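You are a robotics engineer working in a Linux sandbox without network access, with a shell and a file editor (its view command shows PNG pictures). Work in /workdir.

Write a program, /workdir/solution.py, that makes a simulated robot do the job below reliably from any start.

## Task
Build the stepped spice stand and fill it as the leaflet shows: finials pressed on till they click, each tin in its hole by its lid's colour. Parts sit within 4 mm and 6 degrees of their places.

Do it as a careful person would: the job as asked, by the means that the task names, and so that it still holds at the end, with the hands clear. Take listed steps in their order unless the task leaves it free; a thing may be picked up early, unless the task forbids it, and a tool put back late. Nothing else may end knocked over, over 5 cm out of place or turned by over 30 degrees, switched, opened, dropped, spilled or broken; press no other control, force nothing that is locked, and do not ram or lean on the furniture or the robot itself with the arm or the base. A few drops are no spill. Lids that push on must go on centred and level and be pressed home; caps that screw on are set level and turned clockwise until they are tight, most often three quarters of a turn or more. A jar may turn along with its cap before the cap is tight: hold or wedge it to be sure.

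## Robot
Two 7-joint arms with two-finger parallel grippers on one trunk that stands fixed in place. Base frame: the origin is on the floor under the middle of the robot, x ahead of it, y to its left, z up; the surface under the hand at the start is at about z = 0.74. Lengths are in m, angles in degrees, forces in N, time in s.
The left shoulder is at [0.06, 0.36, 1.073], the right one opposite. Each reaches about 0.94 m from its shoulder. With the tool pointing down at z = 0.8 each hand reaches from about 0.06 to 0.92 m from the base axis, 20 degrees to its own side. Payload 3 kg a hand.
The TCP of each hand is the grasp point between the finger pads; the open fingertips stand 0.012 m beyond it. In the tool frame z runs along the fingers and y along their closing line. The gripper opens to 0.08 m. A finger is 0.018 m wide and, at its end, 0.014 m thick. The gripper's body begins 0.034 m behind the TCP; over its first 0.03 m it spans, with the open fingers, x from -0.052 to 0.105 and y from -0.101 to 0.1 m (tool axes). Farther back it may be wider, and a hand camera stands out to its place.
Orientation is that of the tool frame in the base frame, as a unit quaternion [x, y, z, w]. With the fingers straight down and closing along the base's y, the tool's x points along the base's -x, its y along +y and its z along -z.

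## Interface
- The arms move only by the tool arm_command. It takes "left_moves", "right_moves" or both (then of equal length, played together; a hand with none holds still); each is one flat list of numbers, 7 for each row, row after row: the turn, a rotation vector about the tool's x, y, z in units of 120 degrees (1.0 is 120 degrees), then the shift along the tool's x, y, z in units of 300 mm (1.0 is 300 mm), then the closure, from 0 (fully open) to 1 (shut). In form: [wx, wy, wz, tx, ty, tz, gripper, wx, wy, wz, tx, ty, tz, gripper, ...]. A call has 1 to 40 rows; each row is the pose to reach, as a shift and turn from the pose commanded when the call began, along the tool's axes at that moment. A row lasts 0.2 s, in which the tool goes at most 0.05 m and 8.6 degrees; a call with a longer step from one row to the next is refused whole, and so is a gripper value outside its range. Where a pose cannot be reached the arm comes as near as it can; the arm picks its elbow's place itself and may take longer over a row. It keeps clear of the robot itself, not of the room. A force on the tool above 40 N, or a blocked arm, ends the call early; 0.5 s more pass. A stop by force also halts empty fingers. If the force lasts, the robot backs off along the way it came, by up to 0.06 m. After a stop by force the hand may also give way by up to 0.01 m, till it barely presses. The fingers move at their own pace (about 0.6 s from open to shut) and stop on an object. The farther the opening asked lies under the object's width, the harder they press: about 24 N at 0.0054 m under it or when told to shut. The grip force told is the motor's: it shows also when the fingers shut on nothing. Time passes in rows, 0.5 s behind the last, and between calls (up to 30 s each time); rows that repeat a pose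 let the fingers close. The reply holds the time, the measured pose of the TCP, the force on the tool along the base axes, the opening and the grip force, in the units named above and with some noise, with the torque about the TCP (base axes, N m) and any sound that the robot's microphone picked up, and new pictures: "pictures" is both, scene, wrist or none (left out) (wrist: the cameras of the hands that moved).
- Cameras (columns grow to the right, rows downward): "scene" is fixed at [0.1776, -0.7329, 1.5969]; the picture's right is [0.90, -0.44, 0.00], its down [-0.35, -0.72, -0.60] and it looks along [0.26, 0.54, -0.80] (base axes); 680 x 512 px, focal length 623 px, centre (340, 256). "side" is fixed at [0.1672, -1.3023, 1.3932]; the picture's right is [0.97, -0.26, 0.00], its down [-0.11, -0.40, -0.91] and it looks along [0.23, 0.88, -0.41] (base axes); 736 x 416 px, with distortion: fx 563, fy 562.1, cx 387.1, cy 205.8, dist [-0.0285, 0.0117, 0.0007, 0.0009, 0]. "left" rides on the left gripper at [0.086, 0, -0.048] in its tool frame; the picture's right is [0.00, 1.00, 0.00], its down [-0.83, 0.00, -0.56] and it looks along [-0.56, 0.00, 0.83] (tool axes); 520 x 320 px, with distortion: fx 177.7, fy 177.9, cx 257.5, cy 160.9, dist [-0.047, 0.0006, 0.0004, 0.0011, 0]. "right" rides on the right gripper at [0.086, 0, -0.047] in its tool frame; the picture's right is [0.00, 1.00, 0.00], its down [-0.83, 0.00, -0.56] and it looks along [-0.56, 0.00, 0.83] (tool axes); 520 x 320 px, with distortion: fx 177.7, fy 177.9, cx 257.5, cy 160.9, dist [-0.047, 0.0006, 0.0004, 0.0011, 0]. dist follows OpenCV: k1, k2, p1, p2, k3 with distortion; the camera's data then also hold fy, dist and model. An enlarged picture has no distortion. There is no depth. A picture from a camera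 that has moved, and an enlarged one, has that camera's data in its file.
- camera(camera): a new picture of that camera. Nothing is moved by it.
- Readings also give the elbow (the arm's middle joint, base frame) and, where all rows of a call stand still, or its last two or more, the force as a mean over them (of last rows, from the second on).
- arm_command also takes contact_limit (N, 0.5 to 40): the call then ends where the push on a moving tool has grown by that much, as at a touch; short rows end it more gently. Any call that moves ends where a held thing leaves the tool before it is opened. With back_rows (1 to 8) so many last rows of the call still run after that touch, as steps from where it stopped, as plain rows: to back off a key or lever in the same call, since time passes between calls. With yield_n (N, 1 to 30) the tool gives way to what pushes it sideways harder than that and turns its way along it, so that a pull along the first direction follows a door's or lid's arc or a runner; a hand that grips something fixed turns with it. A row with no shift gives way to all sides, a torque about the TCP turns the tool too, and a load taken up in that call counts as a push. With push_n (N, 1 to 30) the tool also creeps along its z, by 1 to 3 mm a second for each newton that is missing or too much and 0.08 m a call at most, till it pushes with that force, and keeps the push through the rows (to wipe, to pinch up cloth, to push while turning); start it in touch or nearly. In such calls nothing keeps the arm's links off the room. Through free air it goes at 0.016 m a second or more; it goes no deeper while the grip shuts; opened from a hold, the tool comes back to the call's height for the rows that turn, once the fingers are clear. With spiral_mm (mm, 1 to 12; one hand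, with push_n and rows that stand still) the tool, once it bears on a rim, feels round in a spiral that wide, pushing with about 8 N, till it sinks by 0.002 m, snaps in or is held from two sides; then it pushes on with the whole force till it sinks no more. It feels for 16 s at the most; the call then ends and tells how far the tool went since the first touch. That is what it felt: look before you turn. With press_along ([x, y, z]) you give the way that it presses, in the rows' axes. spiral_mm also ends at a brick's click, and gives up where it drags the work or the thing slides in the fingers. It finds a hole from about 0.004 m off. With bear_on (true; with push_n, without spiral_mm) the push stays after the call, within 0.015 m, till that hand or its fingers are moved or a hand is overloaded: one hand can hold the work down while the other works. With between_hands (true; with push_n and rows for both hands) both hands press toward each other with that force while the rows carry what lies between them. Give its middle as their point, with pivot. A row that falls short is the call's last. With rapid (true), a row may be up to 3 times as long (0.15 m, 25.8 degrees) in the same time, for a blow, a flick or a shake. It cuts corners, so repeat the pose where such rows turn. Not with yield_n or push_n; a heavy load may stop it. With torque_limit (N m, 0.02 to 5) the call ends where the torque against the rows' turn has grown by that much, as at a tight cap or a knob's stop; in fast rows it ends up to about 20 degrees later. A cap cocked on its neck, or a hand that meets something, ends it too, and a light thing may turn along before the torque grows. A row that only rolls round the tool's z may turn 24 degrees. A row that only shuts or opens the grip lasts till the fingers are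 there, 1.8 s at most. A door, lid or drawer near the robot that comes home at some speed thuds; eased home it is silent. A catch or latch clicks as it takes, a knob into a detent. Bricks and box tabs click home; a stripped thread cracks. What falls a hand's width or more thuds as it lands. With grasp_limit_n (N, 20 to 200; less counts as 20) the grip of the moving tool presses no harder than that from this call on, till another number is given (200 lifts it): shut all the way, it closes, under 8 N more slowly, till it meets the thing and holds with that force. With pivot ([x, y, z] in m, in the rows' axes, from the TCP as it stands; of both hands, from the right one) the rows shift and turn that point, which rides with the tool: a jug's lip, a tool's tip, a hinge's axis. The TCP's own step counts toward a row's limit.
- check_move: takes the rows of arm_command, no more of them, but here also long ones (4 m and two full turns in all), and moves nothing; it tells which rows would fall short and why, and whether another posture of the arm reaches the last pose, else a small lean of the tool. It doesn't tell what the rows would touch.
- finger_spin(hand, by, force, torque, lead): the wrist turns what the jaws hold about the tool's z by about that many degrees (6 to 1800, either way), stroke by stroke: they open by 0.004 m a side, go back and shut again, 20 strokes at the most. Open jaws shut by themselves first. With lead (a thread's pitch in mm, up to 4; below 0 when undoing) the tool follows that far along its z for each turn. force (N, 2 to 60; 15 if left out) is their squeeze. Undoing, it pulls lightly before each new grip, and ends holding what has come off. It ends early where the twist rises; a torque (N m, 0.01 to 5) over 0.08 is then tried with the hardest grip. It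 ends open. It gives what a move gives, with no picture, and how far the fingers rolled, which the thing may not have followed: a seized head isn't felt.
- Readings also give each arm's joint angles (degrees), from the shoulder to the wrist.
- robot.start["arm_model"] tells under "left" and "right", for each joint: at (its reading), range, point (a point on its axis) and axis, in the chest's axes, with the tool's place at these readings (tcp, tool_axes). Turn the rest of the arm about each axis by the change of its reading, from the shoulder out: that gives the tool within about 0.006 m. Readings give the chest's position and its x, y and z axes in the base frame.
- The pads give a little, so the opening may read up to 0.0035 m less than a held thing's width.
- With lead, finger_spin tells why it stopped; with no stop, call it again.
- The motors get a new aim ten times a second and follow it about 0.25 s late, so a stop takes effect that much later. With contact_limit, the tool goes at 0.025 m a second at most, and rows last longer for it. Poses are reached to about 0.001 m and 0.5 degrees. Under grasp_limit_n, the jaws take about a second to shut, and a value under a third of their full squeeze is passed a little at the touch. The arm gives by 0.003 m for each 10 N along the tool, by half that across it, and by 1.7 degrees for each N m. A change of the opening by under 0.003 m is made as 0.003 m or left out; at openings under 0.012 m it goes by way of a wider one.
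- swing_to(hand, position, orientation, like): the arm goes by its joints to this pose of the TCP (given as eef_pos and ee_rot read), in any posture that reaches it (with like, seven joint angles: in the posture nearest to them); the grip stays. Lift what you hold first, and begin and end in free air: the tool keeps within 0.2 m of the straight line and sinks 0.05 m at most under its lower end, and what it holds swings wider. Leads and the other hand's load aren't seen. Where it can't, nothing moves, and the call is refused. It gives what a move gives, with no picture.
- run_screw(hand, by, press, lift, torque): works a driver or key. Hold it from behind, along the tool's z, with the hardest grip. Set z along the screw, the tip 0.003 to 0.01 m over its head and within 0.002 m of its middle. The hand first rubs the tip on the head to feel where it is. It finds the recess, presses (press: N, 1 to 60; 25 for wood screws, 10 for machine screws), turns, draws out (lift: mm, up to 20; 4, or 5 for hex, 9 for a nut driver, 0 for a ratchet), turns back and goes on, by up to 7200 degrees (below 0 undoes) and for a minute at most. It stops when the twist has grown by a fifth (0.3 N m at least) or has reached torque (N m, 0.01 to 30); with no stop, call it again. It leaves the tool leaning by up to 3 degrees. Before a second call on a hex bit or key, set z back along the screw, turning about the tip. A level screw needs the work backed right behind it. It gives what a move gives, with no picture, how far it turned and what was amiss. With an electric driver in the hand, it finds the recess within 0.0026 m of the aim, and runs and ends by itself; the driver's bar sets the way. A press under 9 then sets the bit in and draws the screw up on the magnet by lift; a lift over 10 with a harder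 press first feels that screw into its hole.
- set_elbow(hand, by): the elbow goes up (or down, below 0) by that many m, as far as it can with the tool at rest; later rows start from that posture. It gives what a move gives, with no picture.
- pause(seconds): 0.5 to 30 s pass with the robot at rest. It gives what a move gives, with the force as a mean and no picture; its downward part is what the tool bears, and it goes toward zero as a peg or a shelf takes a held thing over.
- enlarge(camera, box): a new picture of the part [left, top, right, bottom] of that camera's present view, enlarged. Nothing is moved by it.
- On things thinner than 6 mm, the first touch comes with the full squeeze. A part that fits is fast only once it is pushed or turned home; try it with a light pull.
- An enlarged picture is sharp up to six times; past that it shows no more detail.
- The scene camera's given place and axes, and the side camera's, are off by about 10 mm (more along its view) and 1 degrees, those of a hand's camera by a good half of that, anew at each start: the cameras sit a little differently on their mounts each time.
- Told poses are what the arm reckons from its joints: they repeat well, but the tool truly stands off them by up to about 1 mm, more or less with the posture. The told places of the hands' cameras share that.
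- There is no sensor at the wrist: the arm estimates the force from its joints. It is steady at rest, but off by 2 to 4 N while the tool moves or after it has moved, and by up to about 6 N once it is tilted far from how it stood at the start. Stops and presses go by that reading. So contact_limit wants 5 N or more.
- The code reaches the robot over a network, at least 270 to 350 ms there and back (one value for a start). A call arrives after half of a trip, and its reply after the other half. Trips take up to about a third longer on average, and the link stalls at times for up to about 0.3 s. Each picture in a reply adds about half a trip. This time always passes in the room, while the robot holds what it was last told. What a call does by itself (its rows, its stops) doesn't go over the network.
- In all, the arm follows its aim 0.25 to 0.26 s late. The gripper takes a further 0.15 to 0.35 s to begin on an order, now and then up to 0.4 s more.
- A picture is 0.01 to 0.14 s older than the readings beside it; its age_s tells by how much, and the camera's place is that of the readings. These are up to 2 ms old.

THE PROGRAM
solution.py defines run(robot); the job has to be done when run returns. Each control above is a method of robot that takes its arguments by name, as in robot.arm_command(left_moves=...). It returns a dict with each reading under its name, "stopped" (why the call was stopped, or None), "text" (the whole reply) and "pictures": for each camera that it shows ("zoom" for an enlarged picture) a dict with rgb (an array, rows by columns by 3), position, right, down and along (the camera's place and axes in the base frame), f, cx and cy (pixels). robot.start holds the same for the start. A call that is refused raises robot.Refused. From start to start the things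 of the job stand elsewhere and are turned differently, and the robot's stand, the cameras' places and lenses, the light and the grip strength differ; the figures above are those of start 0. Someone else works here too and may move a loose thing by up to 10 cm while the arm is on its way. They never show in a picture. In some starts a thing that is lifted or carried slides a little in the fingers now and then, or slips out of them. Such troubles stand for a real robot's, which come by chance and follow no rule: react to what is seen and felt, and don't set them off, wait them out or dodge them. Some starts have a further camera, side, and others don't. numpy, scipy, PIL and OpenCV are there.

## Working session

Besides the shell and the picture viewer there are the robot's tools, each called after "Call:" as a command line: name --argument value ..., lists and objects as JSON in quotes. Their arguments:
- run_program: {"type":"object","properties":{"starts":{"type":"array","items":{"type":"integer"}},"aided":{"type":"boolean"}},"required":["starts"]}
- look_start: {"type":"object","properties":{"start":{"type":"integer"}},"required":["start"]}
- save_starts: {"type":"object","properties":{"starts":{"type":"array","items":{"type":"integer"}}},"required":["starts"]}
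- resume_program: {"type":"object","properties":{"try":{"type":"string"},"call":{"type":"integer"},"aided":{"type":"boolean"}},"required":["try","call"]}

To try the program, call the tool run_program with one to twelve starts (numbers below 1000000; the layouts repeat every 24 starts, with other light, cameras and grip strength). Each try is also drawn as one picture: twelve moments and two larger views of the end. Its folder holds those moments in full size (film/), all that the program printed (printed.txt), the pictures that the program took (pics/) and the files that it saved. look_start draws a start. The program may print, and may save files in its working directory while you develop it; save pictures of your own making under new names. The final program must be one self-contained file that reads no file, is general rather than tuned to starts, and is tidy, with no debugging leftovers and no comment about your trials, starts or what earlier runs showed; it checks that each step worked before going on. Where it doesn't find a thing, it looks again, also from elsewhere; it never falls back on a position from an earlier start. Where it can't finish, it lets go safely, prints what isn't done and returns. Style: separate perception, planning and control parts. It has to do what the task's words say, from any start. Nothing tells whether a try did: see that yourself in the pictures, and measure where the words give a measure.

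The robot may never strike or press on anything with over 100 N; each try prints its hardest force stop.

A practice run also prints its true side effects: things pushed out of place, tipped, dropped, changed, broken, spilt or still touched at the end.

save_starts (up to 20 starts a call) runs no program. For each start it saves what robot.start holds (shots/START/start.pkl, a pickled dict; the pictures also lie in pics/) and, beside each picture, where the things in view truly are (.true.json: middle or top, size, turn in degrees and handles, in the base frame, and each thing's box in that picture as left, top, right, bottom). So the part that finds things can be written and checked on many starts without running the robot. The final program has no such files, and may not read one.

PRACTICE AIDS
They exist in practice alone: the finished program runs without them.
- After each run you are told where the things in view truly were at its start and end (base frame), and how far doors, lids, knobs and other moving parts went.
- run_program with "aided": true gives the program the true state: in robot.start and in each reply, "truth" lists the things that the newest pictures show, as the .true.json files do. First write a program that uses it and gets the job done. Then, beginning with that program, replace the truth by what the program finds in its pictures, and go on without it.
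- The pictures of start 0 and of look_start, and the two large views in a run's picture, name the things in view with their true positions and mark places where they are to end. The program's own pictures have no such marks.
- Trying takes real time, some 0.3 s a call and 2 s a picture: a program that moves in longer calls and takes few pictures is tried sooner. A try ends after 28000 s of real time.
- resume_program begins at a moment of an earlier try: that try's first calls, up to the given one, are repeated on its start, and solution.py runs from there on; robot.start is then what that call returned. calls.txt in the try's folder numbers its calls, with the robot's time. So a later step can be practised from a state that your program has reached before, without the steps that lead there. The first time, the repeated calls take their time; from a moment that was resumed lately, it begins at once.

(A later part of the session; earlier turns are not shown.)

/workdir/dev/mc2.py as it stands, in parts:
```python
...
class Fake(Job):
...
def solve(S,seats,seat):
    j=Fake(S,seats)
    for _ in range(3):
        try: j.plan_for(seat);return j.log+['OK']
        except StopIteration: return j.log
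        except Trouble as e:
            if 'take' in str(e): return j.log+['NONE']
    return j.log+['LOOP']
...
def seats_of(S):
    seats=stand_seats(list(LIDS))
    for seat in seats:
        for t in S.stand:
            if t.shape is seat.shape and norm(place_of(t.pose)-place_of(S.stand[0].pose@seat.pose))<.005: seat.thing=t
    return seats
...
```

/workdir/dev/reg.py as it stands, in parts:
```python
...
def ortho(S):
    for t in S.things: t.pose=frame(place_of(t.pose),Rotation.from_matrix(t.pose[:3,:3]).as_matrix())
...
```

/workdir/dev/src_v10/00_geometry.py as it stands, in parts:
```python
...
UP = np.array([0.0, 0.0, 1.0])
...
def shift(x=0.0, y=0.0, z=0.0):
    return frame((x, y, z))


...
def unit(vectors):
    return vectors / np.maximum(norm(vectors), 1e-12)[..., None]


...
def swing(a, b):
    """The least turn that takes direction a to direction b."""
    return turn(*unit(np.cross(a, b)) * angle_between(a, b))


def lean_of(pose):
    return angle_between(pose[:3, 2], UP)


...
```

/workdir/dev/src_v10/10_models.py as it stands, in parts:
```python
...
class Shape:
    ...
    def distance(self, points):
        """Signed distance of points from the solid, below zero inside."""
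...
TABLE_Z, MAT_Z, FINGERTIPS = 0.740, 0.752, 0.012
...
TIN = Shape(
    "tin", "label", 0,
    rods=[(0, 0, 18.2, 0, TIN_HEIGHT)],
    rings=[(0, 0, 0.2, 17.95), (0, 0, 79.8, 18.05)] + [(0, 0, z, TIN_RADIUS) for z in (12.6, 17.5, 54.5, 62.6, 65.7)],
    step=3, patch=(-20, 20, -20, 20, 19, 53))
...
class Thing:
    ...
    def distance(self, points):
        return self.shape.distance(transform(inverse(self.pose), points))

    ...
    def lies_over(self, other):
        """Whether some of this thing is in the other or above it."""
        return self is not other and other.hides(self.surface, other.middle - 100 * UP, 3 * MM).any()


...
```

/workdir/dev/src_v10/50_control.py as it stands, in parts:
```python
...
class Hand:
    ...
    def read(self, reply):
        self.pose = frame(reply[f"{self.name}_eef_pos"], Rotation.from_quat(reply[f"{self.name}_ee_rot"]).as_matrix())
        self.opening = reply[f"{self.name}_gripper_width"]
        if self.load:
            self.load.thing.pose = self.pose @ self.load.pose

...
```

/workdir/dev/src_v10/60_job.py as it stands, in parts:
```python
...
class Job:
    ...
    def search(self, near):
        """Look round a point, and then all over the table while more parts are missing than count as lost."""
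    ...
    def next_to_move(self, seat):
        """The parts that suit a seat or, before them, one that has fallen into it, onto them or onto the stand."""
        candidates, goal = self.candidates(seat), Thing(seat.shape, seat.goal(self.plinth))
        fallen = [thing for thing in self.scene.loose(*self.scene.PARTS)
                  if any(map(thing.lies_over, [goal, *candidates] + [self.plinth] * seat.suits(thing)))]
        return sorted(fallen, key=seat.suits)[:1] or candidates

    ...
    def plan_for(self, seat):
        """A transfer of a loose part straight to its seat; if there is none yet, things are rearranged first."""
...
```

View /tmp/a.png

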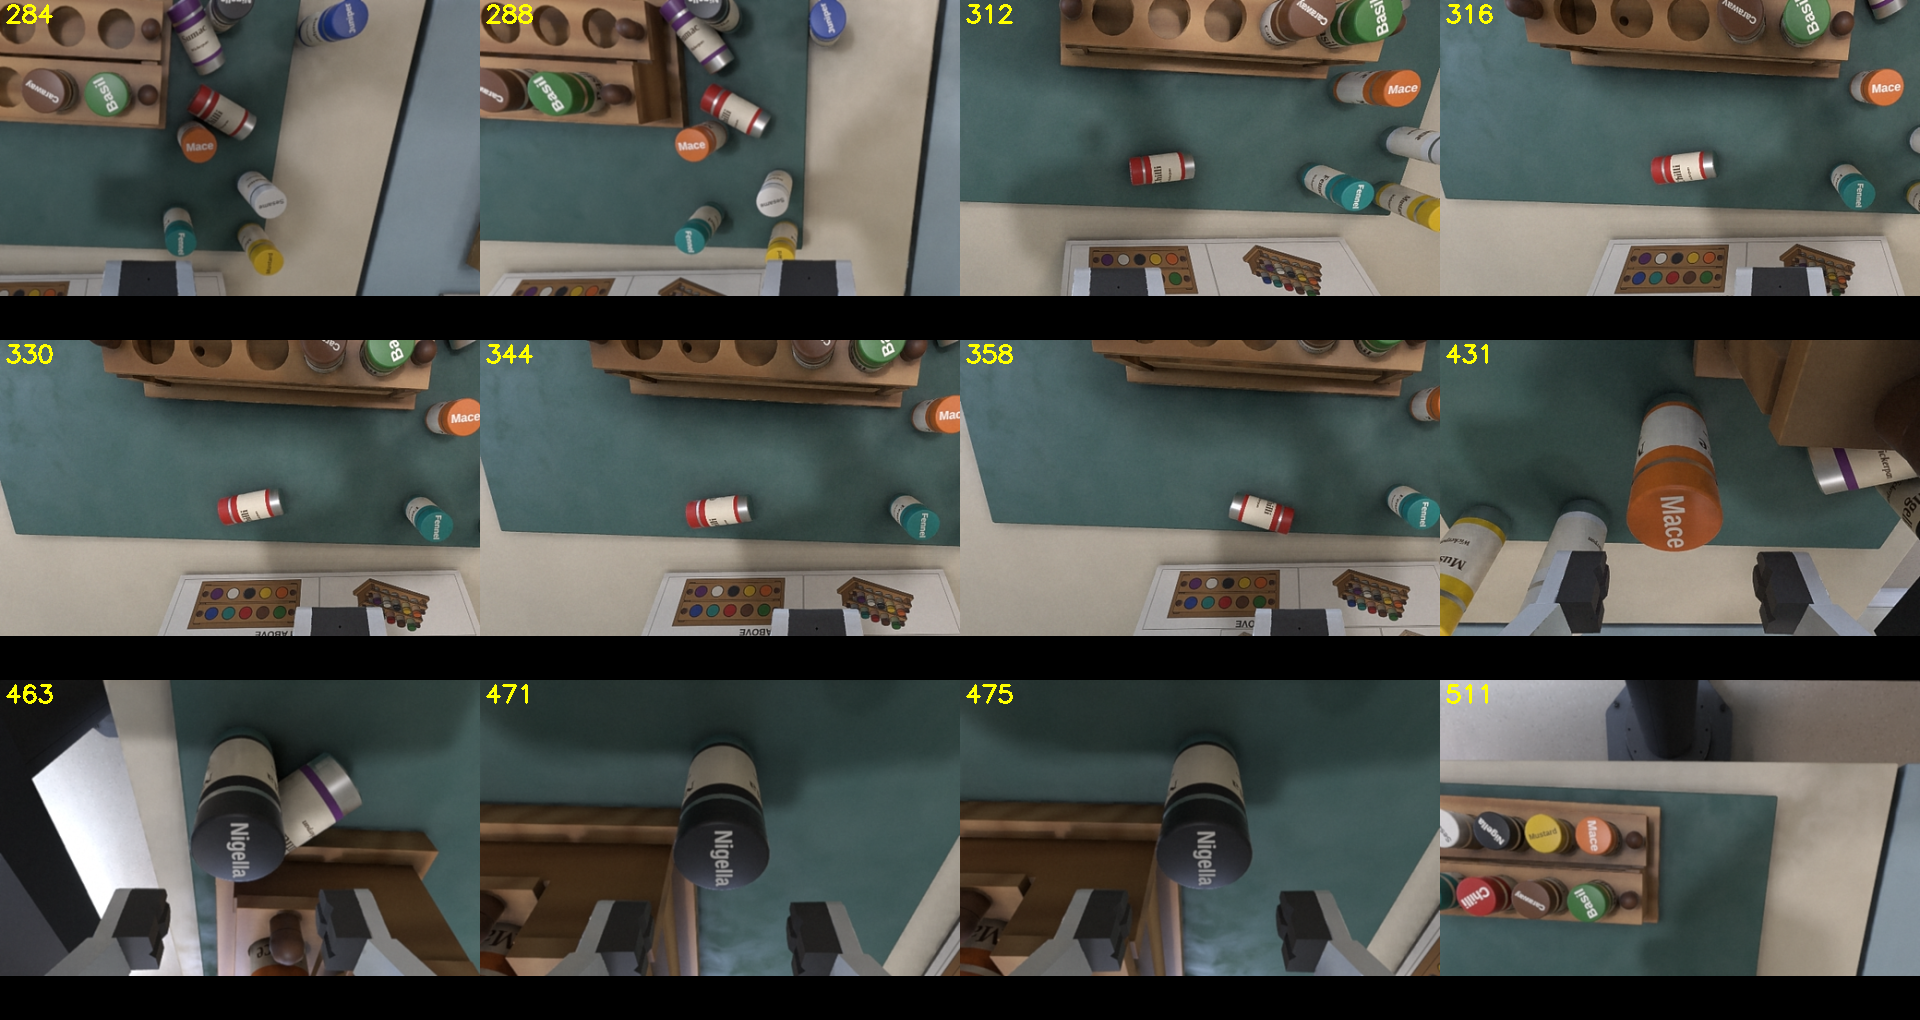

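```bash
cd /workdir/dev; cat src/40_planning.py
```

```text
# ======================================================================================
# Planning: the stand's places, grips, clearance and routes
# ======================================================================================

@dataclass(eq=False)
class Seat:
    """A part's place in the stand.

    entry: how far above that place the part meets its guide; fall: how far above it the part may be let go;
    guides: the seats whose parts guide it, each with the point where; thing: the part, once it sits there.
    """
    name: str
    shape: Shape
    point: tuple
    entry: float
    fall: float = 0.0
    guides: tuple = ()
    colour: str = ""
    thing: Thing = None

    @property
    def pose(self):
        return frame(np.array(self.point) * MM)

    @property
    def guided(self):
        return bool(self.guides) and all(seat.thing for seat, _ in self.guides)

    def goal(self, plinth):
        """Where the part has to go, by the poses in which its guides truly stand."""
        if not self.guided:
            return plinth.pose @ self.pose
        planned = np.array([point for _, point in self.guides]) * MM
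        found = np.array([transform(inverse(plinth.pose) @ seat.facing(plinth) @ inverse(seat.pose), point)
                          for (seat, _), point in zip(self.guides, planned)])
        skew = wrap(bearing(found[-1] - found[0]) - bearing(planned[-1] - planned[0]))
        return plinth.pose @ self.pose @ shift(*(found - planned).mean(axis=0)[:2]) @ turn(z=skew)

    def suits(self, thing):
        return thing.shape is self.shape and thing.colour == self.colour

    def holds(self, thing, plinth):
        """Whether a part sits here. A tin may seem farther off, as it is either in its hole or far from it."""
        goal = self.goal(plinth)
        distance, angle = pose_gap(nearest_alike(thing.pose, self.shape, goal), goal)
        return distance < (6 if self.shape is TIN else 3) * MM and angle < 4

    def facing(self, plinth):
        """The seated part's pose, of all that look alike the one that faces as the plinth does."""
        return nearest_alike(self.thing.pose, self.shape, plinth.pose)


def nearest_alike(pose, shape, model):
    """`pose`, turned about its own z as near to `model` as the shape's symmetry allows."""
    twist = heading_of(inverse(pose) @ model)
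    return pose @ turn(z=twist - wrap(twist, shape.period) if shape.period else twist)


def stand_seats(colours):
    """All places in the leaflet's order; `colours` are the lids' of the back row and then of the front row."""
    ends = {"left": SLOT_Y, "right": -SLOT_Y}
    rows = {"front": (-ROW_X, SLOT_FLOOR + LOW_STEP), "back": (ROW_X, SLOT_FLOOR + HIGH_STEP)}
    floors = {"front": PLINTH_TOP, "back": PLINTH_TOP + RISER_HEIGHT}
    slot_depth, pin_left = (PLINTH_TOP - SLOT_FLOOR) * MM, (SIDE_PIN - RAIL_HEIGHT) * MM
    sides = {end: Seat(f"{end} side", SIDE, (0, y, SLOT_FLOOR), slot_depth) for end, y in ends.items()}
    riser = Seat("riser", RISER, (ROW_X, 0, PLINTH_TOP), RISER_PIN * MM)
    rails, finials, tins = {}, [], []
    for row, (x, z) in rows.items():
        pins = {end: (sides[end], (x, y, z + SIDE_PIN)) for end, y in ends.items()}
        rails[row] = Seat(f"{row} rail", RAIL, (x, 0, z), SIDE_PIN * MM, 6 * MM, tuple(pins.values()))
        finials += [Seat(f"{row} {end} finial", FINIAL, (x, y, z + RAIL_HEIGHT), pin_left, guides=(pins[end],))
                    for end, y in ends.items()]
    for (row, y), colour in zip(product(("back", "front"), HOLE_YS), colours):
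        x, z = rows[row]
        hole, depth = (rails[row], (x, y, z + RAIL_HEIGHT)), (z + RAIL_HEIGHT - floors[row]) * MM
        tins.append(Seat(f"{colour} tin", TIN, (x, y, floors[row]), depth, 12 * MM, (hole,), colour))
    return [*sides.values(), riser, *rails.values(), *finials, *tins]


@dataclass(eq=False)
class Grip:
    """The tool's pose in a thing's frame, the width between the pads, and how wide they open to come and go."""
    pose: np.ndarray
    width: float
    wide: float
    cost: float

    @property
    def leans(self):
        return lean_of(self.pose @ FINGERS_DOWN) > 1

    @classmethod
    def at(cls, point, heading, width, gap, cost=0.0, tilt=0.0, roll=0.0):
        pose = frame(np.array(point) * MM) @ turn(x=roll) @ tool_pose((0, 0, 0), heading, tilt)
        return cls(pose, width * MM, (width + 2 * gap) * MM, cost)


BOTH = (1, -1)
GRIPS = {
    SIDE: [
        # from above, by the high step's faces or by its ends
        Grip.at((12, 0, 66), 0, 16, 6), Grip.at((12, 0, 66), 180, 16, 6, 1),
        *(Grip.at((31, 0, 66), 90 * way, 62, 6, 3) for way in BOTH),
        # at a slant, to stand it up when it lies
        *(Grip.at((31, -10 * way, 58), 90 * way, 62, 6, 2, -45) for way in BOTH),
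        # across the high or the low step, to shift it as it lies
        *(Grip.at((31, -6 * way, 54), 90 * way * flip, 62, 6, 2, -90 * flip) for way in BOTH for flip in BOTH),
        *(Grip.at((x, -6 * way, 21), heading, 42, 6, 3, 0, 90 * way)
          for x in (-13, -49) for way in BOTH for heading in (0, 180)),
    ],
    RISER: [
        # across its middle or, when it has fallen, wherever there is room
        Grip.at((0, 0, 23), 90, 56, 7),
        *(Grip.at((0, y, 29), 90, 56, 6, 2 + abs(y) / 15, tilt)
          for y in (-60, -30, 0, 30, 60) for tilt in (-35, -10, 10, 35)),
    ],
    # through two of its holes
    RAIL: [Grip.at((0, y, 14.2), 0, 66, 6, abs(y) / 25) for y in (0, -51, 51)],
    FINIAL: [
        # by its ball: from above, at a slant, or as it lies
        Grip.at((0, 0, FINIAL_BALL + 3), 0, 18.9, 6), Grip.at((-6.5, 0, FINIAL_BALL + 3), 0, 18.9, 6, 2, -45),
        *(Grip.at((0, 0, FINIAL_BALL + 4), 0, 18.9, 6, 3, tilt) for tilt in (-25, 30)),
        *(Grip.at((-4 * flip, 0, FINIAL_BALL), 0, 18.9, 5, 2, -90 * flip) for flip in BOTH),
    ],
    TIN: [
        # from above, at a slant to stand it up, or as it lies
        *(Grip.at((0, 0, z), 0, 36.6, 6, cost) for z, cost in ((64, 0), (70, 0.3), (77, 0.8))),
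        *(Grip.at((x, 0, 65), 0, 36.6, 6, 2 - x / 9, -45) for x in (0, -9)),
        *(Grip.at((-6.5 * flip, 0, z), 0, 36.6, 5, 2 + abs(z - 40) / 30, -90 * flip)
          for z in (40, 14, 66, 4, 76) for flip in BOTH),
    ],
}
TOPPLING_GRIPS = [Grip.at((-22, y, RISER_HEIGHT / 2), 0, RISER_HEIGHT, 6, abs(y) / 30, -90, 90 * way)
                  for y in (0, -50, 50, -100, 100) for way in BOTH]
PINCHES = [Grip.at((tilt / 8 + 3 * np.sign(tilt), 0, 15.5), 0, 22, 9, 0, tilt) for tilt in (-18, 5, 20, 33, 42, 47)]
RELEASE_GAP, ROLL_STROKE = 3 * MM, 38 * MM


class Arm:
    """What one arm can reach, and how its wrist winds on the way. It keeps away from the poses in `shunned`."""

    def __init__(self, name, chest):
        side = 1 if name == "left" else -1
        self.name, self.side, self.shoulder = name, side, np.array(chest) + (0.06, 0.36 * side, 0)
        self.at_ease, self.parked = tool_pose((0.45, 0.3 * side, 1.14), 0), tool_pose((0.36, 0.56 * side, 1.08), 0)
        self.shunned = []

    def stretch(self, pose):
        """How far the wrist stands from the shoulder."""
        wrist = place_of(pose) - WRIST_BACK * pose[:3, 2] - self.shoulder
        along = wrist @ pose[:3, 2]
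        return np.hypot(np.sqrt(wrist @ wrist - along ** 2) - WRIST_ASIDE, along)

    def forearms(self, pose):
        """The forearm's end as it lies if the elbow stands straight up; the true one may be some 3 cm off.

        If the fingers point almost along the forearm, it may as well swing round to any other side of the hand.
        """
        fingers = pose[:3, 2]
        behind = place_of(pose) - WRIST_BACK * fingers - self.shoulder
        back = -unit(behind * (1, 1, 0))
        for _ in range(3):
            wrist = behind + WRIST_ASIDE * unit(back - (back @ fingers) * fingers)
            span = norm(wrist)
            corner = (FOREARM_LENGTH ** 2 + span ** 2 - UPPER_ARM_LENGTH ** 2) / (2 * FOREARM_LENGTH * span)
            slope = np.arccos(np.clip(corner, -1, 1)) - np.arcsin(wrist[2] / span) + np.radians(FOREARM_KINK)
            back = np.sin(slope) * UP - np.cos(slope) * unit(wrist * (1, 1, 0))
        axis = self.side * unit(np.cross(back, fingers))
        usual = inverse(pose) @ frame(self.shoulder + wrist, np.column_stack([back, np.cross(axis, back), axis]))
        swings = range(0, 360, 60 if angle_between(back, -fingers) < 30 else 360)
        return [Thing(FOREARM, pose @ turn(z=angle) @ usual) for angle in swings]

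    def winding(self, pose):
        """How far the last joint stands from the middle of its range."""
        return wrap(heading_of(pose @ FINGERS_DOWN) - bearing(place_of(pose) - self.shoulder) + 45 * self.side)

    def effort(self, pose):
        """How awkward a pose is; infinite if it is out of reach. A leaning wrist takes over some of the winding."""
        lean = angle_between(pose[:3, 2], -UP)
        if lean > 52 or any(np.less(pose_gap(pose, other), (0.04, 25)).all() for other in self.shunned):
            return np.inf
        winding, far, near = abs(self.winding(pose)), self.stretch(pose), self.stretch(shift(z=45 * MM) @ pose)
        if far > 0.70 or near < 0.18 or winding > 140 + 0.6 * lean:
            return np.inf
        return (winding / 130) ** 2 + max(0.0, far - 0.66, 0.217 - near) / 0.02 + 8 * abs(pose[2, 1])

    def way(self, start, end, stride, twist):
        """Poses from start to end in steps no longer than these, never through the stop of the last joint."""
        def numbers(pose):
            heading = self.winding(pose) + bearing(place_of(pose) - self.shoulder) - 45 * self.side
            return np.r_[place_of(pose), turn_vector(swing(UP, -pose[:3, 2]))[:2], heading]

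        a, b = numbers(start), numbers(end)
        lean = np.radians(max(norm(a[3:5]), norm(b[3:5])))
        angle = norm((b - a)[3:]) * np.sqrt(1 + np.sin(lean / 2))  # leaning and turning add up
        count = 1 + int(max(norm((b - a)[:3]) / stride, angle / twist))
        return [frame(n[:3]) @ turn(n[3], n[4]) @ turn(z=n[5]) @ FINGERS_DOWN for n in np.linspace(a, b, count + 1)[1:]]


class Clearance:
    """How far a hand, and what it carries, stays from the things and the ground. `movable` ones only add to a cost."""

    SAG = 12 * MM  # room under a load, in case it slides in the fingers
    AMPLE = 80 * MM  # room round the forearm, whose place is known only roughly
    OVER_STAND = (0.1, 0.185)  # half the area in which a round thing, if it fell, would bounce off the stand

    def __init__(self, scene, *apart, movable=()):
        clouds = (thing.surface for thing in scene.others(*apart, *movable))
        self.clouds = [(cloud, cloud.min(axis=0), cloud.max(axis=0)) for cloud in clouds]
        self.scene, self.movable = scene, movable

    def in_the_way(self, body):
        return [thing for thing in self.movable if body.distance(thing.surface).min() < 2 * MM]

    def from_things(self, body, within=13 * MM):
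        corners = transform(body.pose, body.shape.box_corners)
        low, high = corners.min(axis=0) - within, corners.max(axis=0) + within
        clouds = [cloud[cloud[:, 2] > low[2]] for cloud, start, end in self.clouds
                  if (start < high).all() and (end > low).all()]
        local = transform(inverse(body.pose), np.vstack([np.empty((0, 3))] + clouds))
        near = local[((local > body.shape.low - within) & (local < body.shape.high + within)).all(axis=1)]
        return body.shape.distance(near).min(initial=within)

    def from_ground(self, body):
        corners = transform(body.pose, body.shape.box_corners)
        on_mat = self.scene.inside_mat(corners) > -5 * MM if self.scene.mat else True
        return (corners[:, 2] - np.where(on_mat, MAT_Z, TABLE_Z)).min()

    def from_forearm(self, arm, tool):
        """Room round the forearm, up to what is ample. Only with a leaning hand does it come down among the things."""
        forearms = arm.forearms(tool) if lean_of(tool @ FINGERS_DOWN) > 10 else []
        return min((self.from_things(forearm, self.AMPLE) for forearm in forearms), default=self.AMPLE)

    def cost(self, arm, tool, opening):
        """What speaks against the hand standing there; infinite if it can't."""
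        hand, effort = gripper(tool, opening), arm.effort(tool)
        if effort == np.inf or self.from_ground(hand) < -MM or (gap := self.from_things(hand)) < 1.2 * MM:
            return np.inf
        room, tight = self.from_forearm(arm, tool) / self.AMPLE, max(0.0, 1 - gap / (8 * MM))
        return effort + 3 * tight ** 2 + 6 * (1 - room) ** 2 + 8 * len(self.in_the_way(hand)) if room > 0.5 else np.inf

    def bypass(self, arm, start, end):
        """Stops on a way round the stand and at it from behind, if that keeps a load from over the stand for longer."""
        def risk(stops):
            above = (abs(np.linspace(stops[:-1], stops[1:], 30)) < self.OVER_STAND).all(axis=-1).mean(axis=0)
            return norm(np.diff(stops, axis=0)) @ (1 + 4 * above)

        plinth, straight = self.scene.stand[0].pose, arm.way(start, end, 15 * MM, 8)
        a, b = transform(inverse(plinth), [place_of(start), place_of(end)])[:, :2]
        x, y = np.add(self.OVER_STAND, 30 * MM)
        stops = np.array(min([a, b], [a, (x, b[1]), b], [a, (x, np.clip(a[1], -y, y)), (x, b[1]), b], key=risk))
        along, height = np.cumsum(norm(np.diff(stops, axis=0))), min(start[2, 3], end[2, 3])
        turns = [straight[int(len(straight) * done / along[-1])][:3, :3] for done in along[:len(stops) - 2]]
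        poses = [frame((*transform(plinth, (*stop, 0))[:2], height), axes) for stop, axes in zip(stops[1:], turns)]
        return poses if all(arm.effort(shift(z=0.97 - height) @ pose) < 3 for pose in poses) else []

    def route(self, arm, start, end, opening, load=None):
        """Corners of a way from start to end: up, across at the lowest height that is free, and down."""
        def blocked(tool):
            bodies = [gripper(tool, opening)]
            if load:
                bodies += [Thing(load.thing.shape, shift(z=-sag) @ tool @ load.pose) for sag in (0, self.SAG)]
            gap = min(min(self.from_things(body), self.from_ground(body)) for body in bodies)
            return gap < 12 * MM or self.from_forearm(arm, tool) < 0.7 * self.AMPLE

        stops = self.bypass(arm, start, end) if load and load.thing.shape.period == 0 else []
        if not stops and not any(map(blocked, [start] + arm.way(start, end, 15 * MM, 8))):
            return [end]
        height, corners = min(start[2, 3], end[2, 3]), []
        for leg in pairwise([start, *stops, end]):
            for pose in [leg[0]] + arm.way(*leg, 15 * MM, 8):
                while height < 1.12 and blocked(shift(z=height - pose[2, 3]) @ pose):
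                    height += 6 * MM
            corners += [shift(z=max(0.0, height - pose[2, 3])) @ pose for pose in leg]
        return corners + [end]


def backed_off(tool, thing, distance):
    """The tool drawn back from a thing: square to its upper face or, if it is round, to the closing line."""
    axes = np.vstack([thing.pose[:3, :3].T, -thing.pose[:3, :3].T])
    way = axes[np.argmax(axes[:, 2])] if thing.shape.period else unit(UP - tool[2, 1] * tool[:3, 1])
    return shift(*distance * way) @ tool


@cache
def alike_turns(shape):
    return [turn(z=angle) for angle in range(0, 360, shape.period or 15)]


def best_stance(clearance, arm, pose, shape, hold, opening, fall=0.0):
    """The cheapest tool pose, with its cost, that holds a thing as `hold` at `pose` or at most `fall` above it."""
    tools = [pose @ spin @ hold for spin in alike_turns(shape)]
    efforts, best = [arm.effort(tool) for tool in tools], (np.inf, tools[0])
    for k, rise in product(np.argsort(efforts), np.arange(0, fall + 0.1 * MM, 2 * MM)):
        if efforts[k] + rise / (5 * MM) < best[0] - 0.05:
            tool = shift(z=rise) @ tools[k]
            best = min(best, (clearance.cost(arm, tool, opening) + rise / (5 * MM), tool), key=lambda option: option[0])
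    return best


@dataclass
class Transfer:
    """How an arm takes a thing, and where its tool stands to set it down."""
    cost: float
    arm: Arm
    thing: Thing
    grip: Grip
    take: np.ndarray
    leave: np.ndarray


def cheapest(plans):
    return min((plan for plan in plans if plan and plan.cost < np.inf), key=lambda plan: plan.cost, default=None)


class Planner:
    """Plans for one loose thing; `qualms` tells what speaks against an arm and a grip."""

    def __init__(self, scene, arms, thing, qualms, movable=()):
        self.scene, self.arms, self.thing, self.qualms = scene, arms, thing, qualms
        self.clearance, self.grips = Clearance(scene, thing, movable=movable), GRIPS[thing.shape]
        self.leaning = [grip for grip in self.grips if grip.leans]
        self.lying = [rest for rest, (pose, _) in enumerate(RESTS[thing.shape]) if abs(lean_of(pose) - 90) < 5]
        # Only a finial is seated by a leaning hand: it is too low to be stood up on the mat first.
        self.seating = [grip for grip in self.grips if thing.shape is FINIAL or not grip.leans]

    def take(self, arm, grip, pose):
        return best_stance(self.clearance, arm, pose, self.thing.shape, grip.pose, grip.wide)

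    def leave(self, arm, grip, pose, fall=0.0):
        return best_stance(self.clearance, arm, pose, self.thing.shape, grip.pose, grip.width + 2 * RELEASE_GAP, fall)

    def transfer(self, goals, grips, fall=0.0):
        """The best way to bring the thing to one of the goals in one of the grips, or None."""
        best = None
        for arm, grip in product(self.arms, grips):
            base = grip.cost + self.qualms(arm, grip)
            if best is None or base < best.cost:
                cost, take = self.take(arm, grip, self.thing.pose)
                for goal in goals:
                    so_far = base + cost + arm.stretch(take) + 3 * norm(place_of(goal) - place_of(self.thing.pose))
                    if so_far < (best.cost if best else np.inf):
                        more, leave = self.leave(arm, grip, goal, fall)
                        best = cheapest([best, Transfer(so_far + more, arm, self.thing, grip, take, leave)])
        return best

    def to_seat(self, seat):
        return self.transfer([seat.goal(self.scene.stand[0])], self.seating, seat.fall)

    def detour(self, seat):
        """The best way to a free spot from which the thing can go on: standing if may be, else lying the right way."""
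        def able(grips, goals, fall=0.0):
            return [(arm, grip) for arm, grip in product(self.arms, grips)
                    if any(self.leave(arm, grip, goal, fall)[0] < np.inf for goal in goals)]

        def handy(rest, ways):
            spots = (spot for spot in self.free_spots(rest) if any(self.take(*way, spot)[0] < 5 for way in ways))
            return list(islice(spots, 25))

        onward = able(self.seating, [seat.goal(self.scene.stand[0])], seat.fall)
        standing = handy(0, onward)
        if (plan := self.transfer(standing, self.grips)) or not self.leaning:
            return plan
        onward += able(self.leaning, standing)
        return self.transfer([spot for rest in self.lying for spot in handy(rest, onward)], self.leaning)

    def aside(self, hand):
        """The best way to a free spot that leaves room for a hand: if may be standing, and not on the plinth."""
        def spots(*rests):
            return [spot for rest in rests for spot in self.free_spots(rest)
                    if hand.distance(transform(spot, self.thing.shape.surface)).min() > 40 * MM]

        standing = spots(0)
        return (self.transfer([spot for spot in standing if spot[2, 3] < MAT_Z + 5 * MM], self.grips)
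                or self.transfer(standing, self.grips) or self.transfer(spots(*self.lying), self.leaning))

    def free_spots(self, rest):
        """Poses in which the thing could rest on the mat or the plinth: many near where it is, fewer farther off."""
        scene, shape, plinth, spots = self.scene, self.thing.shape, self.scene.stand[0], []
        points = np.vstack([other.surface for other in scene.others(self.thing)])
        floors = [(scene.mat.pose, scene.mat.shape.high[:2])] if scene.mat else []
        floors.append((plinth.pose @ shift(z=PLINTH_TOP * MM), (0.075, 0.125)))
        for floor, half in floors:
            local = transform(inverse(floor), points)
            taken = KDTree(local[local[:, 2] > 4 * MM, :2])
            grid = np.array(list(product(*(spaced(-h, h, 20 * MM) for h in half))))
            for heading in range(0, 360, 45 if rest or shape.period else 360):
                pose = turn(z=heading) @ stencil(shape, rest)[0]
                feet = grid[:, None] + transform(pose, shape.surface[::1 + len(shape.surface) // 80])[:, :2]
                free = (abs(feet) < half).all(axis=(1, 2)) & (taken.query(feet)[0].min(axis=1) > 14 * MM)
                spots += [floor @ shift(x, y) @ pose for x, y in grid[free]]
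        spots.sort(key=lambda spot: norm(place_of(spot) - self.thing.middle))
        ranks = {len(spots) * k ** 2 // 90 ** 2 for k in range(90)}
        return [spot for rank, spot in enumerate(spots) if rank in ranks]

    def topple(self):
        """The best way to tip the riser from its narrow side so far that it falls flat, if may be to the free side."""
        def tipped(axis, angle):
            edge = thing.middle - RISER.high[0] * UP + RISER.middle[2] * np.cross(axis, UP)
            return Thing(RISER, about(edge, turn(*angle * axis)) @ thing.pose)

        thing = self.thing
        if thing.shape is not RISER or lean_of(thing.pose) < 75:
            return None
        axes = sorted(np.outer(BOTH, thing.pose[:3, 1]), key=lambda axis: -self.clearance.from_things(tipped(axis, 90)))
        return next(filter(None, (self.transfer([tipped(axis, 40).pose], TOPPLING_GRIPS) for axis in axes)), None)

    def pinch(self):
        """The best way to pinch a finial, however it lies, and to tip it over where there is room."""
        def room(spot):
            border = self.scene.inside_mat(place_of(spot))[0] if self.scene.mat else np.inf
            return min(self.clearance.from_things(Thing(FINIAL, spot), 70 * MM), border)

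        thing, plans = self.thing, []
        if thing.shape is not FINIAL:
            return None
        under_ball = shift(*transform(thing.pose, FINIAL_BALL * MM * UP)[:2], thing.surface[:, 2].min())
        spots = sorted(self.free_spots(0), key=room, reverse=True)[:6]
        for arm in self.arms if spots else []:
            more, leave = min((self.leave(arm, PINCHES[0], spot) for spot in spots), key=lambda option: option[0])
            for grip, spin in product(PINCHES, alike_turns(FINIAL)):
                take = under_ball @ spin @ grip.pose
                tipped = lean_of(leave @ inverse(take) @ thing.pose)
                cost = self.qualms(arm, grip) + self.clearance.cost(arm, take, grip.wide) + abs(tipped - 75) / 10
                plans.append(Transfer(cost + more, arm, thing, grip, take, leave))
        return cheapest(plans)

    def roll(self):
        """The best way to roll a lying round thing a little towards the free side, under the shut fingertips.

        The farther behind its top there is room for their edge to begin, the better it also climbs onto the mat.
        """
        def room(way):
            return clearance.from_things(Thing(thing.shape, shift(*ROLL_STROKE * way) @ thing.pose), 0.12)

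        thing, clearance, radius, plans = self.thing, self.clearance, self.thing.shape.high[0], []
        if thing.shape.period or lean_of(thing.pose) < 75 or thing.lies_over(self.scene.stand[0]):
            return None
        way = max(np.outer(BOTH, unit(np.cross(thing.pose[:3, 2], UP))), key=room)
        for arm, heading, tilt in product(self.arms, range(0, 360, 15), range(-28, 29, 7)):
            top = tool_pose(thing.middle + radius * UP, heading, tilt) @ shift(z=-FINGERTIPS)
            end = shift(*ROLL_STROKE * way) @ top
            cost = clearance.cost(arm, end, 0.0) + abs(tilt) / 10 + abs(top[:3, 0] @ way)
            edge = abs(way @ top[:3, :2]) @ (9 * MM, 15 * MM)
            for angle in (0, 20, 40, 55):
                setback, depth = radius * np.sin(np.radians(angle)), radius * (1 - np.cos(np.radians(angle)))
                touch = shift(*-(setback + edge * (angle > 0)) * way - depth * UP) @ top
                more = clearance.cost(arm, touch, 0.0) + (55 - angle) ** 2 / 400
                plans.append(Transfer(cost + more, arm, thing, None, touch, end))
        return cheapest(plans)
```

```bash
cd /workdir; grep -h -E "TAKE .* tin|TROUBLE" runs/079_start136/trace.txt | head -5; python3 - <<'EOF'
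import glob,re,collections
st=collections.defaultdict(lambda:[0,0]); ev=[]
for f in sorted(glob.glob('runs/*/trace.txt')):
    n=int(f.split('/')[1][:3])
    if n not in (21,22,23,24,25,26,27,28,29,30,31,32,33,34,35,36,37,38,39,40,41,42,43,56,70,74,78,79): continue
    L=open(f).read().splitlines()
    if not any('SURVEY' in l for l in L): continue
    slipstart=any('slipped' in l for l in L)
    for i,l in enumerate(L):
        m=re.search(r'TAKE (\w+) tin (\w+) [\d.]+ \[(.*?)\] at \[(.*?)\] lean (\d+)',l)
        if not m: continue
        g=tuple(round(float(x)) for x in m[3].split()); lean=int(m[5])
        out='ok';k=i+1;took=None
        while k<len(L) and ' TAKE ' not in L[k]:
            if 'TOOK' in L[k]: took=k
            if 'TROUBLE' in L[k]: out='slip' if 'slipped' in L[k] else 'other';break
            if 'SETDOWN' in L[k] or 'INSERTED' in L[k]: break
            k+=1
        if took is None or not slipstart: continue
        key=(g,'lying' if lean>45 else 'standing')
        st[key][0]+=1; st[key][1]+=out=='slip'
        if out=='slip' and lean>45: ev.append((f.split('/')[1],m[1],g,round(float(L[k].split()[0])-float(L[took].split()[0]),1),L[took].split()[1]))
for k,v in sorted(st.items()): print(k,v,round(v[1]/v[0],2))
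for e in ev: print(e)
EOF
```

```text
 237.7 c133 TROUBLE insert the finial slipped out of the fingers
 487.8 c249 TAKE green tin right 1.3 [ 0.  0. 64.] at [634.68  71.79 792.55] lean 0 60 76
 512.4 c263 TAKE brown tin right 1.5 [ 0.  0. 64.] at [457.47 189.6  780.18] lean 0 105 76
 538.6 c278 TAKE red tin right 1.6 [ 0.  0. 64.] at [531.27 163.03 792.18] lean 0 90 76
 569.2 c294 TAKE teal tin left 2.7 [ 0.  0. 64.] at [724.6   76.44 792.11] lean 0 -60 -89
((-9, 0, 65), 'lying') [10, 2] 0.2
((-6, 0, 4), 'lying') [2, 0] 0.0
((-6, 0, 12), 'lying') [2, 0] 0.0
((-6, 0, 14), 'lying') [1, 1] 1.0
((-6, 0, 40), 'lying') [5, 1] 0.2
((0, 0, 59), 'standing') [144, 9] 0.06
((0, 0, 64), 'standing') [110, 16] 0.15
((0, 0, 65), 'lying') [55, 6] 0.11
((0, 0, 68), 'standing') [4, 0] 0.0
((0, 0, 70), 'standing') [21, 1] 0.05
((0, 0, 77), 'standing') [281, 44] 0.16
((6, 0, 40), 'lying') [3, 0] 0.0
((6, 0, 68), 'lying') [2, 0] 0.0
('021_start29', 'red', (0, 0, 65), 1.9, 'c227')
('021_start38', 'yellow', (0, 0, 65), 2.2, 'c307')
('031_start41', 'yellow', (0, 0, 65), 2.0, 'c297')
('031_start44', 'blue', (0, 0, 65), 4.6, 'c259')
('056_start93', 'purple', (0, 0, 65), 2.9, 'c371')
('074_start108', 'green', (-9, 0, 65), 2.5, 'c220')
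('074_start108', 'green', (-9, 0, 65), 7.0, 'c246')
('074_start110', 'yellow', (-6, 0, 14), 3.5, 'c680')
('074_start113', 'yellow', (-6, 0, 40), 4.5, 'c658')
('074_start116', 'blue', (0, 0, 65), 4.3, 'c274')
```

```bash
cd /workdir; cat > solution.py <<'EOF'
import numpy as np
from scipy.spatial.transform import Rotation
def run(robot):
    s=robot.start
    print({k:v for k,v in s.items() if k.startswith(('left_','right_')) and ('grip' in k or 'eef' in k or 'force' in k)}, s.get('stopped'))
    a='right' if s['right_eef_pos'][2]<s['left_eef_pos'][2] else 'left'
    R=Rotation.from_quat(s[a+'_ee_rot']).as_matrix()
    up=R.T@np.array([0,0,1.])
    print(a,'tool z',R[:,2].round(2))
    robot.camera(camera=a)
    rows=[]
    for k in (1,2,3,3): rows+=[0,0,0,*(up*0.03*k/0.3),1.0]
    r=robot.arm_command(**{a+'_moves':[float(x) for x in rows]},pictures='wrist')
    print(r[a+'_eef_pos'],r[a+'_gripper_width'],r[a+'_grip_force'],r['stopped'],r.get('heard'))
EOF
```

```text
(no output)
```

Call:
resume_program --try "081_start156" --call 271 --aided false

```text
start 156: the program ran to its end; ended at 521 s after 2 calls; force stops 0; side effects: sr chilli is still touched; picture: runs/082_start156/film.png
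truly, at the start (base frame, m): rack plinth middle [0.413, -0.143, 0.769], turned -92.0 degrees; stepped side middle [0.397, -0.342, 0.799], turned -92.0 degrees; stepped side middle [0.395, -0.392, 0.799], turned -92.0 degrees; riser block middle [0.478, -0.475, 0.769], turned -2.0 degrees; holed rail middle [0.546, -0.146, 0.756], turned -92.0 degrees; holed rail middle [0.632, -0.149, 0.756], turned -92.0 degrees; basil tin middle [0.57, 0.066, 0.792], turned -107.0 degrees; caraway tin middle [0.436, 0.137, 0.792], turned -90.0 degrees; chilli tin middle [0.504, 0.135, 0.792], turned -73.0 degrees; fennel tin middle [0.623, 0.032, 0.792], turned 1.0 degrees; juniper tin middle [0.377, 0.194, 0.78], turned -158.0 degrees; mace tin middle [0.504, 0.049, 0.792], turned 96.0 degrees; mustard tin middle [0.649, 0.14, 0.792], turned -179.0 degrees; nigella tin middle [0.366, 0.072, 0.792], turned -90.0 degrees; sesame tin middle [0.572, 0.133, 0.792], turned -73.0 degrees; sumac tin middle [0.434, 0.07, 0.792], turned -107.0 degrees
truly, at the end (base frame, m): rack plinth middle [0.414, -0.143, 0.769], turned -92.0 degrees; stepped side middle [0.408, -0.28, 0.807], turned -93.0 degrees; stepped side middle [0.42, -0.006, 0.807], turned -92.0 degrees; riser block middle [0.445, -0.144, 0.789], turned 87.0 degrees; holed rail middle [0.445, -0.144, 0.841], turned 87.0 degrees; holed rail middle [0.383, -0.142, 0.806], turned -92.0 degrees; basil tin middle [0.45, -0.041, 0.847], turned -154.0 degrees; caraway tin middle [0.448, -0.093, 0.847], turned -119.0 degrees; chilli tin middle [0.61, -0.168, 0.86], turned -4.0 degrees; fennel tin middle [0.623, 0.032, 0.792], turned 1.0 degrees; juniper tin middle [0.377, 0.194, 0.78], turned -158.0 degrees; mace tin middle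 [0.505, 0.048, 0.792], turned 96.0 degrees; mustard tin middle [0.649, 0.14, 0.792], turned -179.0 degrees; nigella tin middle [0.364, 0.075, 0.792], turned -90.0 degrees; sesame tin middle [0.572, 0.133, 0.792], turned -73.0 degrees; sumac tin middle [0.388, 0.048, 0.779], turned -62.0 degrees
{'left_eef_pos': [0.3591, 0.5598, 1.0791], 'left_wrist_force': [-0.8, -0.2, -0.7], 'left_mean force': [-0.84, -0.28, -0.68], 'left_gripper_width': 0.0428, 'left_grip_force': 0.0, 'right_eef_pos': [0.6084, -0.1923, 0.7707], 'right_wrist_force': [-3.3, 0.4, 0.4], 'right_mean force': [-3.28, 0.44, 0.38], 'right_gripper_width': 0.0354, 'right_grip_force': 44.9} None
right tool z [ 0.03  0.71 -0.71]
[0.6088, -0.1927, 0.8607] 0.0354 45.3 None None
```

```bash
cd /workdir/dev; ./build.sh final; cmp ../solution.py final_v10.py && echo same; cat reg.py | head -30; sed -n 1,40p mc2.py; grep -n "^RESTS" -A28 src/30_search.py; grep -n "class Scene" -A45 src/30_search.py
```

```text
2206 ../solution.py
same
"""reg.py out [pattern] : redo saved inspections in which something was missing"""
from show import *
import re,os,ast
def ortho(S):
    for t in S.things: t.pose=frame(place_of(t.pose),Rotation.from_matrix(t.pose[:3,:3]).as_matrix())
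def cases(pat):
    for d in sorted(sum((glob.glob('/workdir/runs/'+p) for p in pat.split(',')),[])):
        if not os.path.exists(d+'/trace.txt'): continue
        blank=0
        for l in open(d+'/trace.txt'):
            m=re.search(r'INSPECT \[(.*?)\] gone (\[.*?\]) new (\[.*\]) missing (\{.*\}) #(\d+)',l)
            if not m: continue
            new=ast.literal_eval(m[3]);miss=ast.literal_eval(m[4]);blank=0 if new or not miss else blank+1
            if new or (miss and blank<=1): yield os.path.basename(d),int(m[5]),np.array(m[1].split(),float),new,miss
def redo(run,i,spot,new):
    V=[dbg(run,k)[0] for k in range(i,i+3)];S=dbg(run,i)[1];ortho(S)
    for n,p,_ in new: S.things.remove(min((t for t in S.things if t.name==n),key=lambda t:norm(t.middle*1e3-p)))
    b=list(S.things);top=TopView(V,spot,(0.19,0.22))
    for sh in S.KIT: S.find(sh,top)
    S.name_tins(V)
    return V,S,[t for t in S.things if t not in b]
if __name__=='__main__':
    C=list(cases(sys.argv[2]));k,n=map(int,sys.argv[3].split('/')) if len(sys.argv)>3 else (0,1)
    with open(sys.argv[1],'w') as f:
        for run,i,spot,new,miss in C[k::n]:
            t0=time.time();V,S,got=redo(run,i,spot,new)
            same=len(got)==len(new) and all(any(t.name==a and norm(t.middle*1e3-p)<4 for a,p,_ in new) for t in got)
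            print(run,i,'same' if same else 'DIFF',f'{time.time()-t0:.0f}s',[(t.name,(t.middle*1e3).round().tolist(),round(lean_of(t.pose)),round(float(credit(t,V,S.things)),2)) for t in got],'' if same else ('was',new),miss or '',file=f,flush=True)
"""mc2.py shape n seed: the job's own rearranging, offline, for things lying at random among the tins"""
from reg import *
import types
class Fake(Job):
    def __init__(s,S,seats):
        s.scene,s.seats,s.tried,s.out,s.log=S,seats,[],{'right'},[]
        s.arms=[Arm(n,(0,0,1.073)) for n in('right','left')]
    def rehearse(s,plan): return True
    def take(s,plan): s.plan=plan;return None
    def set_down(s,hand,leave):
        p=s.plan;a=p.thing.middle;p.thing.pose=leave@inverse(p.take)@p.thing.pose
        s.log.append(f'{p.thing.name}:{round(lean_of(p.thing.pose))}:{round(norm(p.thing.middle-a)*1e3)}')
    def tip_over(s,plan): s.log.append('tip');raise StopIteration
    def roll(s,p): p.thing.pose=shift(*place_of(p.leave-p.take)[:2])@p.thing.pose;s.log.append('roll')
def solve(S,seats,seat):
    j=Fake(S,seats)
    for _ in range(3):
        try: j.plan_for(seat);return j.log+['OK']
        except StopIteration: return j.log
        except Trouble as e:
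            if 'take' in str(e): return j.log+['NONE']
    return j.log+['LOOP']
def whole(S,seats,upto=19):
    j=Fake(S,seats)
    for seat in seats[:upto]:
        for _ in range(3):
            if seat.thing: break
            try:
                p=j.plan_for(seat);p.thing.pose=seat.goal(j.plinth);seat.thing=p.thing;S.stand.append(p.thing);j.log.append('.')
            except StopIteration: return j.log
            except Trouble as e:
                if 'take' in str(e): return j.log+[seat.name,'NONE']
        if not seat.thing: return j.log+['LOOP']
    return j.log+['OK']
def seats_of(S):
    seats=stand_seats(list(LIDS))
    for seat in seats:
        for t in S.stand:
            if t.shape is seat.shape and norm(place_of(t.pose)-place_of(S.stand[0].pose@seat.pose))<.005: seat.thing=t
    return seats
25:RESTS = {
26-    PLINTH: [(frame(), 180)],
27-    SIDE: [(turn(x=lean), 360) for lean in (0, 90, -90, 108, -108, 75, -75)],
28-    RISER: [(frame(), 180), (turn(y=14), 360), (turn(y=90), 180), (turn(x=10), 360)],
29-    RAIL: [(frame(), 180), (turn(x=16), 360)],
30-    FINIAL: [(frame(), 0), (turn(x=88), 360), (turn(x=150), 360)],
31-    TIN: [(frame(), 0)] + [(turn(x=lean), 360) for lean in (90, 68, 45, 22)],
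32-    LEAFLET: [(turn(y=-60), 90)],
33-}
34-
35-
36-def likeness(tints, skin):
37-    middle, spread = SKINS[skin]
38-    return 1 / (1 + norm((tints - np.float32(middle)) / np.float32(spread)) ** 6)
39-
40-
41-def tints_on(points, thing, views, others):
42-    """The tints that the views show at those of a thing's points that they see."""
43-    tints = [np.empty((0, 3))]
44-    for view in views:
45-        if len(seen := points[view.sees(points, thing, others)]):
46-            tints.append(view.eye.tint(view.sample(view.smooth, view.project(seen)[0])))
47-    return np.vstack(tints)
48-
49-
50-def colour_cast(plinth, views):
51-    """By how much the views show the plinth's top redder and bluer than it is."""
52-    top = PLINTH.surface[(PLINTH.surface[:, 2] > (PLINTH_TOP - 0.1) * MM) & (abs(PLINTH.surface[:, 1]) < 0.1)]
53-    tint = np.median(tints_on(transform(plinth.pose, top), plinth, views, []), axis=0)
248:class Scene:
249-    """What is known of the things on the table. `stand` holds the plinth and what is seated on it."""
250-
251-    KIT = {PLINTH: 1, LEAFLET: 1, RAIL: 2, SIDE: 2, RISER: 1, TIN: 10, FINIAL: 4}
252-    PARTS = (RAIL, SIDE, RISER, TIN, FINIAL)
253-
254-    def __init__(self):
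255-        self.things, self.stand, self.mat = [], [], None
256-
257-    def others(self, *things):
258-        return [other for other in self.things if other not in things]
259-
260-    def loose(self, *shapes):
261-        return [thing for thing in self.others(*self.stand) if thing.shape in shapes]
262-
263-    def missing(self, shape):
264-        return self.KIT[shape] - sum(thing.shape is shape for thing in self.things)
265-
266-    def missing_parts(self):
267-        return sum(map(self.missing, self.PARTS))
268-
269-    def inside_mat(self, points):
270-        """How far within the mat's edge points lie, seen from above."""
271-        local = transform(inverse(self.mat.pose), np.atleast_2d(points))
272-        return (self.mat.shape.high[:2] - abs(local[:, :2])).min(axis=1)
273-
274-    def beneath(self, thing):
275-        """The parts that a part lies over."""
276-        if thing.shape not in self.PARTS:
277-            return []
278-        return [other for other in self.others(*self.loose(LEAFLET)) if thing.near(other) and thing.lies_over(other)]
279-
280-    def grounds(self, top):
281-        """The heights at which a thing may rest: on the mat, on the table and, in a close view, on other things."""
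282-        near = [thing for thing in self.others(*self.loose(LEAFLET)) if top.covers(thing.middle, -thing.shape.radius)]
283-        summit = max((thing.corners[:, 2].max() for thing in near if top.close), default=MAT_Z)
284-        return [MAT_Z, TABLE_Z, *np.arange(MAT_Z + 9 * MM, summit + 4 * MM, 9 * MM)]
285-
286-    def may_rest(self, thing, ground):
287-        if any(leaflet.hides(thing.middle[None], thing.middle + (-1, 0, 1), 0.0)[0] for leaflet in self.loose(LEAFLET)):
288-            return False
289-        if ground > MAT_Z:
290-            return any(other.distance(thing.surface - 6 * MM * UP).min() < 0 for other in self.beneath(thing))
291-        if self.mat is None:
292-            return ground == MAT_Z
293-        inside = self.inside_mat(thing.middle)[0]
```

```bash
cd /workdir/dev; ls ../runs/079_start132/dbg | tail -2; cat > /tmp/x.py <<'EOF'
from mc2 import *
import glob
i=int(sorted(glob.glob('/workdir/runs/079_start132/dbg/*'))[-1].split('/')[-1][:3])
v,S=dbg('079_start132',i);ortho(S)
print(S.stand[0].middle)
T={t.colour:t for t in S.things if t.shape is TIN}
for c in('black','white','purple'): S.stand.remove(T[c])
T['black'].pose=shift(.364,.075,MAT_Z);T['white'].pose=shift(.572,.133,MAT_Z)
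ax=unit(np.array([-.92,-.39,.23]));p=swing(UP,ax);p[:3,3]=np.array([.388,.048,.779])-.04*ax;T['purple'].pose=p
pu,bl=T['purple'],T['black']
print('gap',bl.distance(pu.surface).min(),'plinth',S.stand[0].distance(pu.surface).min(),'over plinth',pu.lies_over(S.stand[0]),'over black',pu.lies_over(bl),lean_of(pu.pose))
seats=seats_of(S);seat=[s for s in seats if s.colour=='purple'][0]
print(solve(S,seats,seat))
EOF
time ./py /tmp/x.py
```

```text
118_inspect.pkl
119_inspect.pkl
[ 0.413 -0.142  0.77 ]
gap -0.002107767200319098 plinth 0.0023781684215869706 over plinth False over black False 77.03783831547457
[]
real	0m1.086s
user	0m0.620s
sys	0m0.182s
```

```bash
cd /workdir/dev; cat show.py | head -30; cat >> /tmp/x.py <<'EOF'
print([(s.name,bool(s.thing)) for s in seats][-4:])
j=Fake(S,seats)
print([t.name for t in j.next_to_move(seat)])
j.plan_for(seat)
EOF
./py /tmp/x.py
```

```text
"""show.py run ids... : overlay of saved beliefs"""
from off import *
SH={s.name:s for s in(PLINTH,SIDE,RISER,RAIL,FINIAL,TIN,LEAFLET)}
def rundir(r): return sorted(glob.glob(f'/workdir/runs/{r}' if '_' in str(r) else f'/workdir/runs/*_start{r}'))[-1]
_C={}
def oldcast(r,cor):
    """casts for runs saved before they were measured"""
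    if r not in _C:
        _C[r]=[];ids=sorted(int(p.split('/')[-1][:3]) for p in glob.glob(f'{rundir(r)}/dbg/*survey*'));G={}
        for i in ids: v,S=dbg(r,i);G.setdefault(v.eye.correction.tobytes(),[]).append(v)
        _C[r]=[(V[0].eye.correction,colour_cast(S.stand[0],V)) for V in G.values()]
    return next((c for k,c in _C[r] if np.allclose(k,cor)),(0.,0.,0.))
def dbg(r,i):
    d=pickle.load(open(glob.glob(f'{rundir(r)}/dbg/{int(i):03d}_*')[0],'rb'))
    v=View.__new__(View);v.rgb=cv2.imdecode(d['jpg'],1);v.focal,v.centre,v.tool=d['f'],d['c'],d['tool'];v.eye=Eye(d['mount'],d['cor'],d.get('cast') or oldcast(r,d['cor']));v.gripper=gripper(v.tool,d['opening'],False)
    S=Scene();S.things=[Thing(SH[n],p,c,LIDS.get(c)) for n,p,c,_ in d['things']];S.stand=[t for t,q in zip(S.things,d['things']) if q[3]]
    if d['mat']: S.mat=Thing(Shape('mat','mat',180,boxes=d['mat'][0]/MM),d['mat'][1])
    return v,S
if __name__=='__main__':
    ims=[];r=sys.argv[1];args=sys.argv[2:]
    for a in args:
        if ':' in a: r,a=a.split(':')
        v,S=dbg(r,a.rstrip('r'));im=draw(v,[] if a.endswith('r') else S.things,1.5 if len(args)<5 else 1);cv2.putText(im,f'{r}:{a}',(4,14),0,.5,(255,255,0));ims.append(im)
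    mont(ims,2 if len(args)<5 else 3,'/tmp/a.png')
[ 0.413 -0.142  0.77 ]
gap -0.002107767200319098 plinth 0.0023781684215869706 over plinth False over black False 77.03783831547457
[]
[('red tin', True), ('teal tin', False), ('white tin', False), ('yellow tin', False)]
['purple tin']Traceback (most recent call last):
  File "/tmp/x.py", line 17, in <module>
    j.plan_for(seat)
    ~~~~~~~~~~^^^^^^
  File "/workdir/dev/src/60_job.py", line 401, in plan_for
    self.rearrange(things)
    ~~~~~~~~~~~~~~^^^^^^^^
  File "/workdir/dev/src/60_job.py", line 360, in rearrange
    seat = next(seat for seat in self.seats if seat.suits(things[0]) and seat.thing is None)
StopIteration
```

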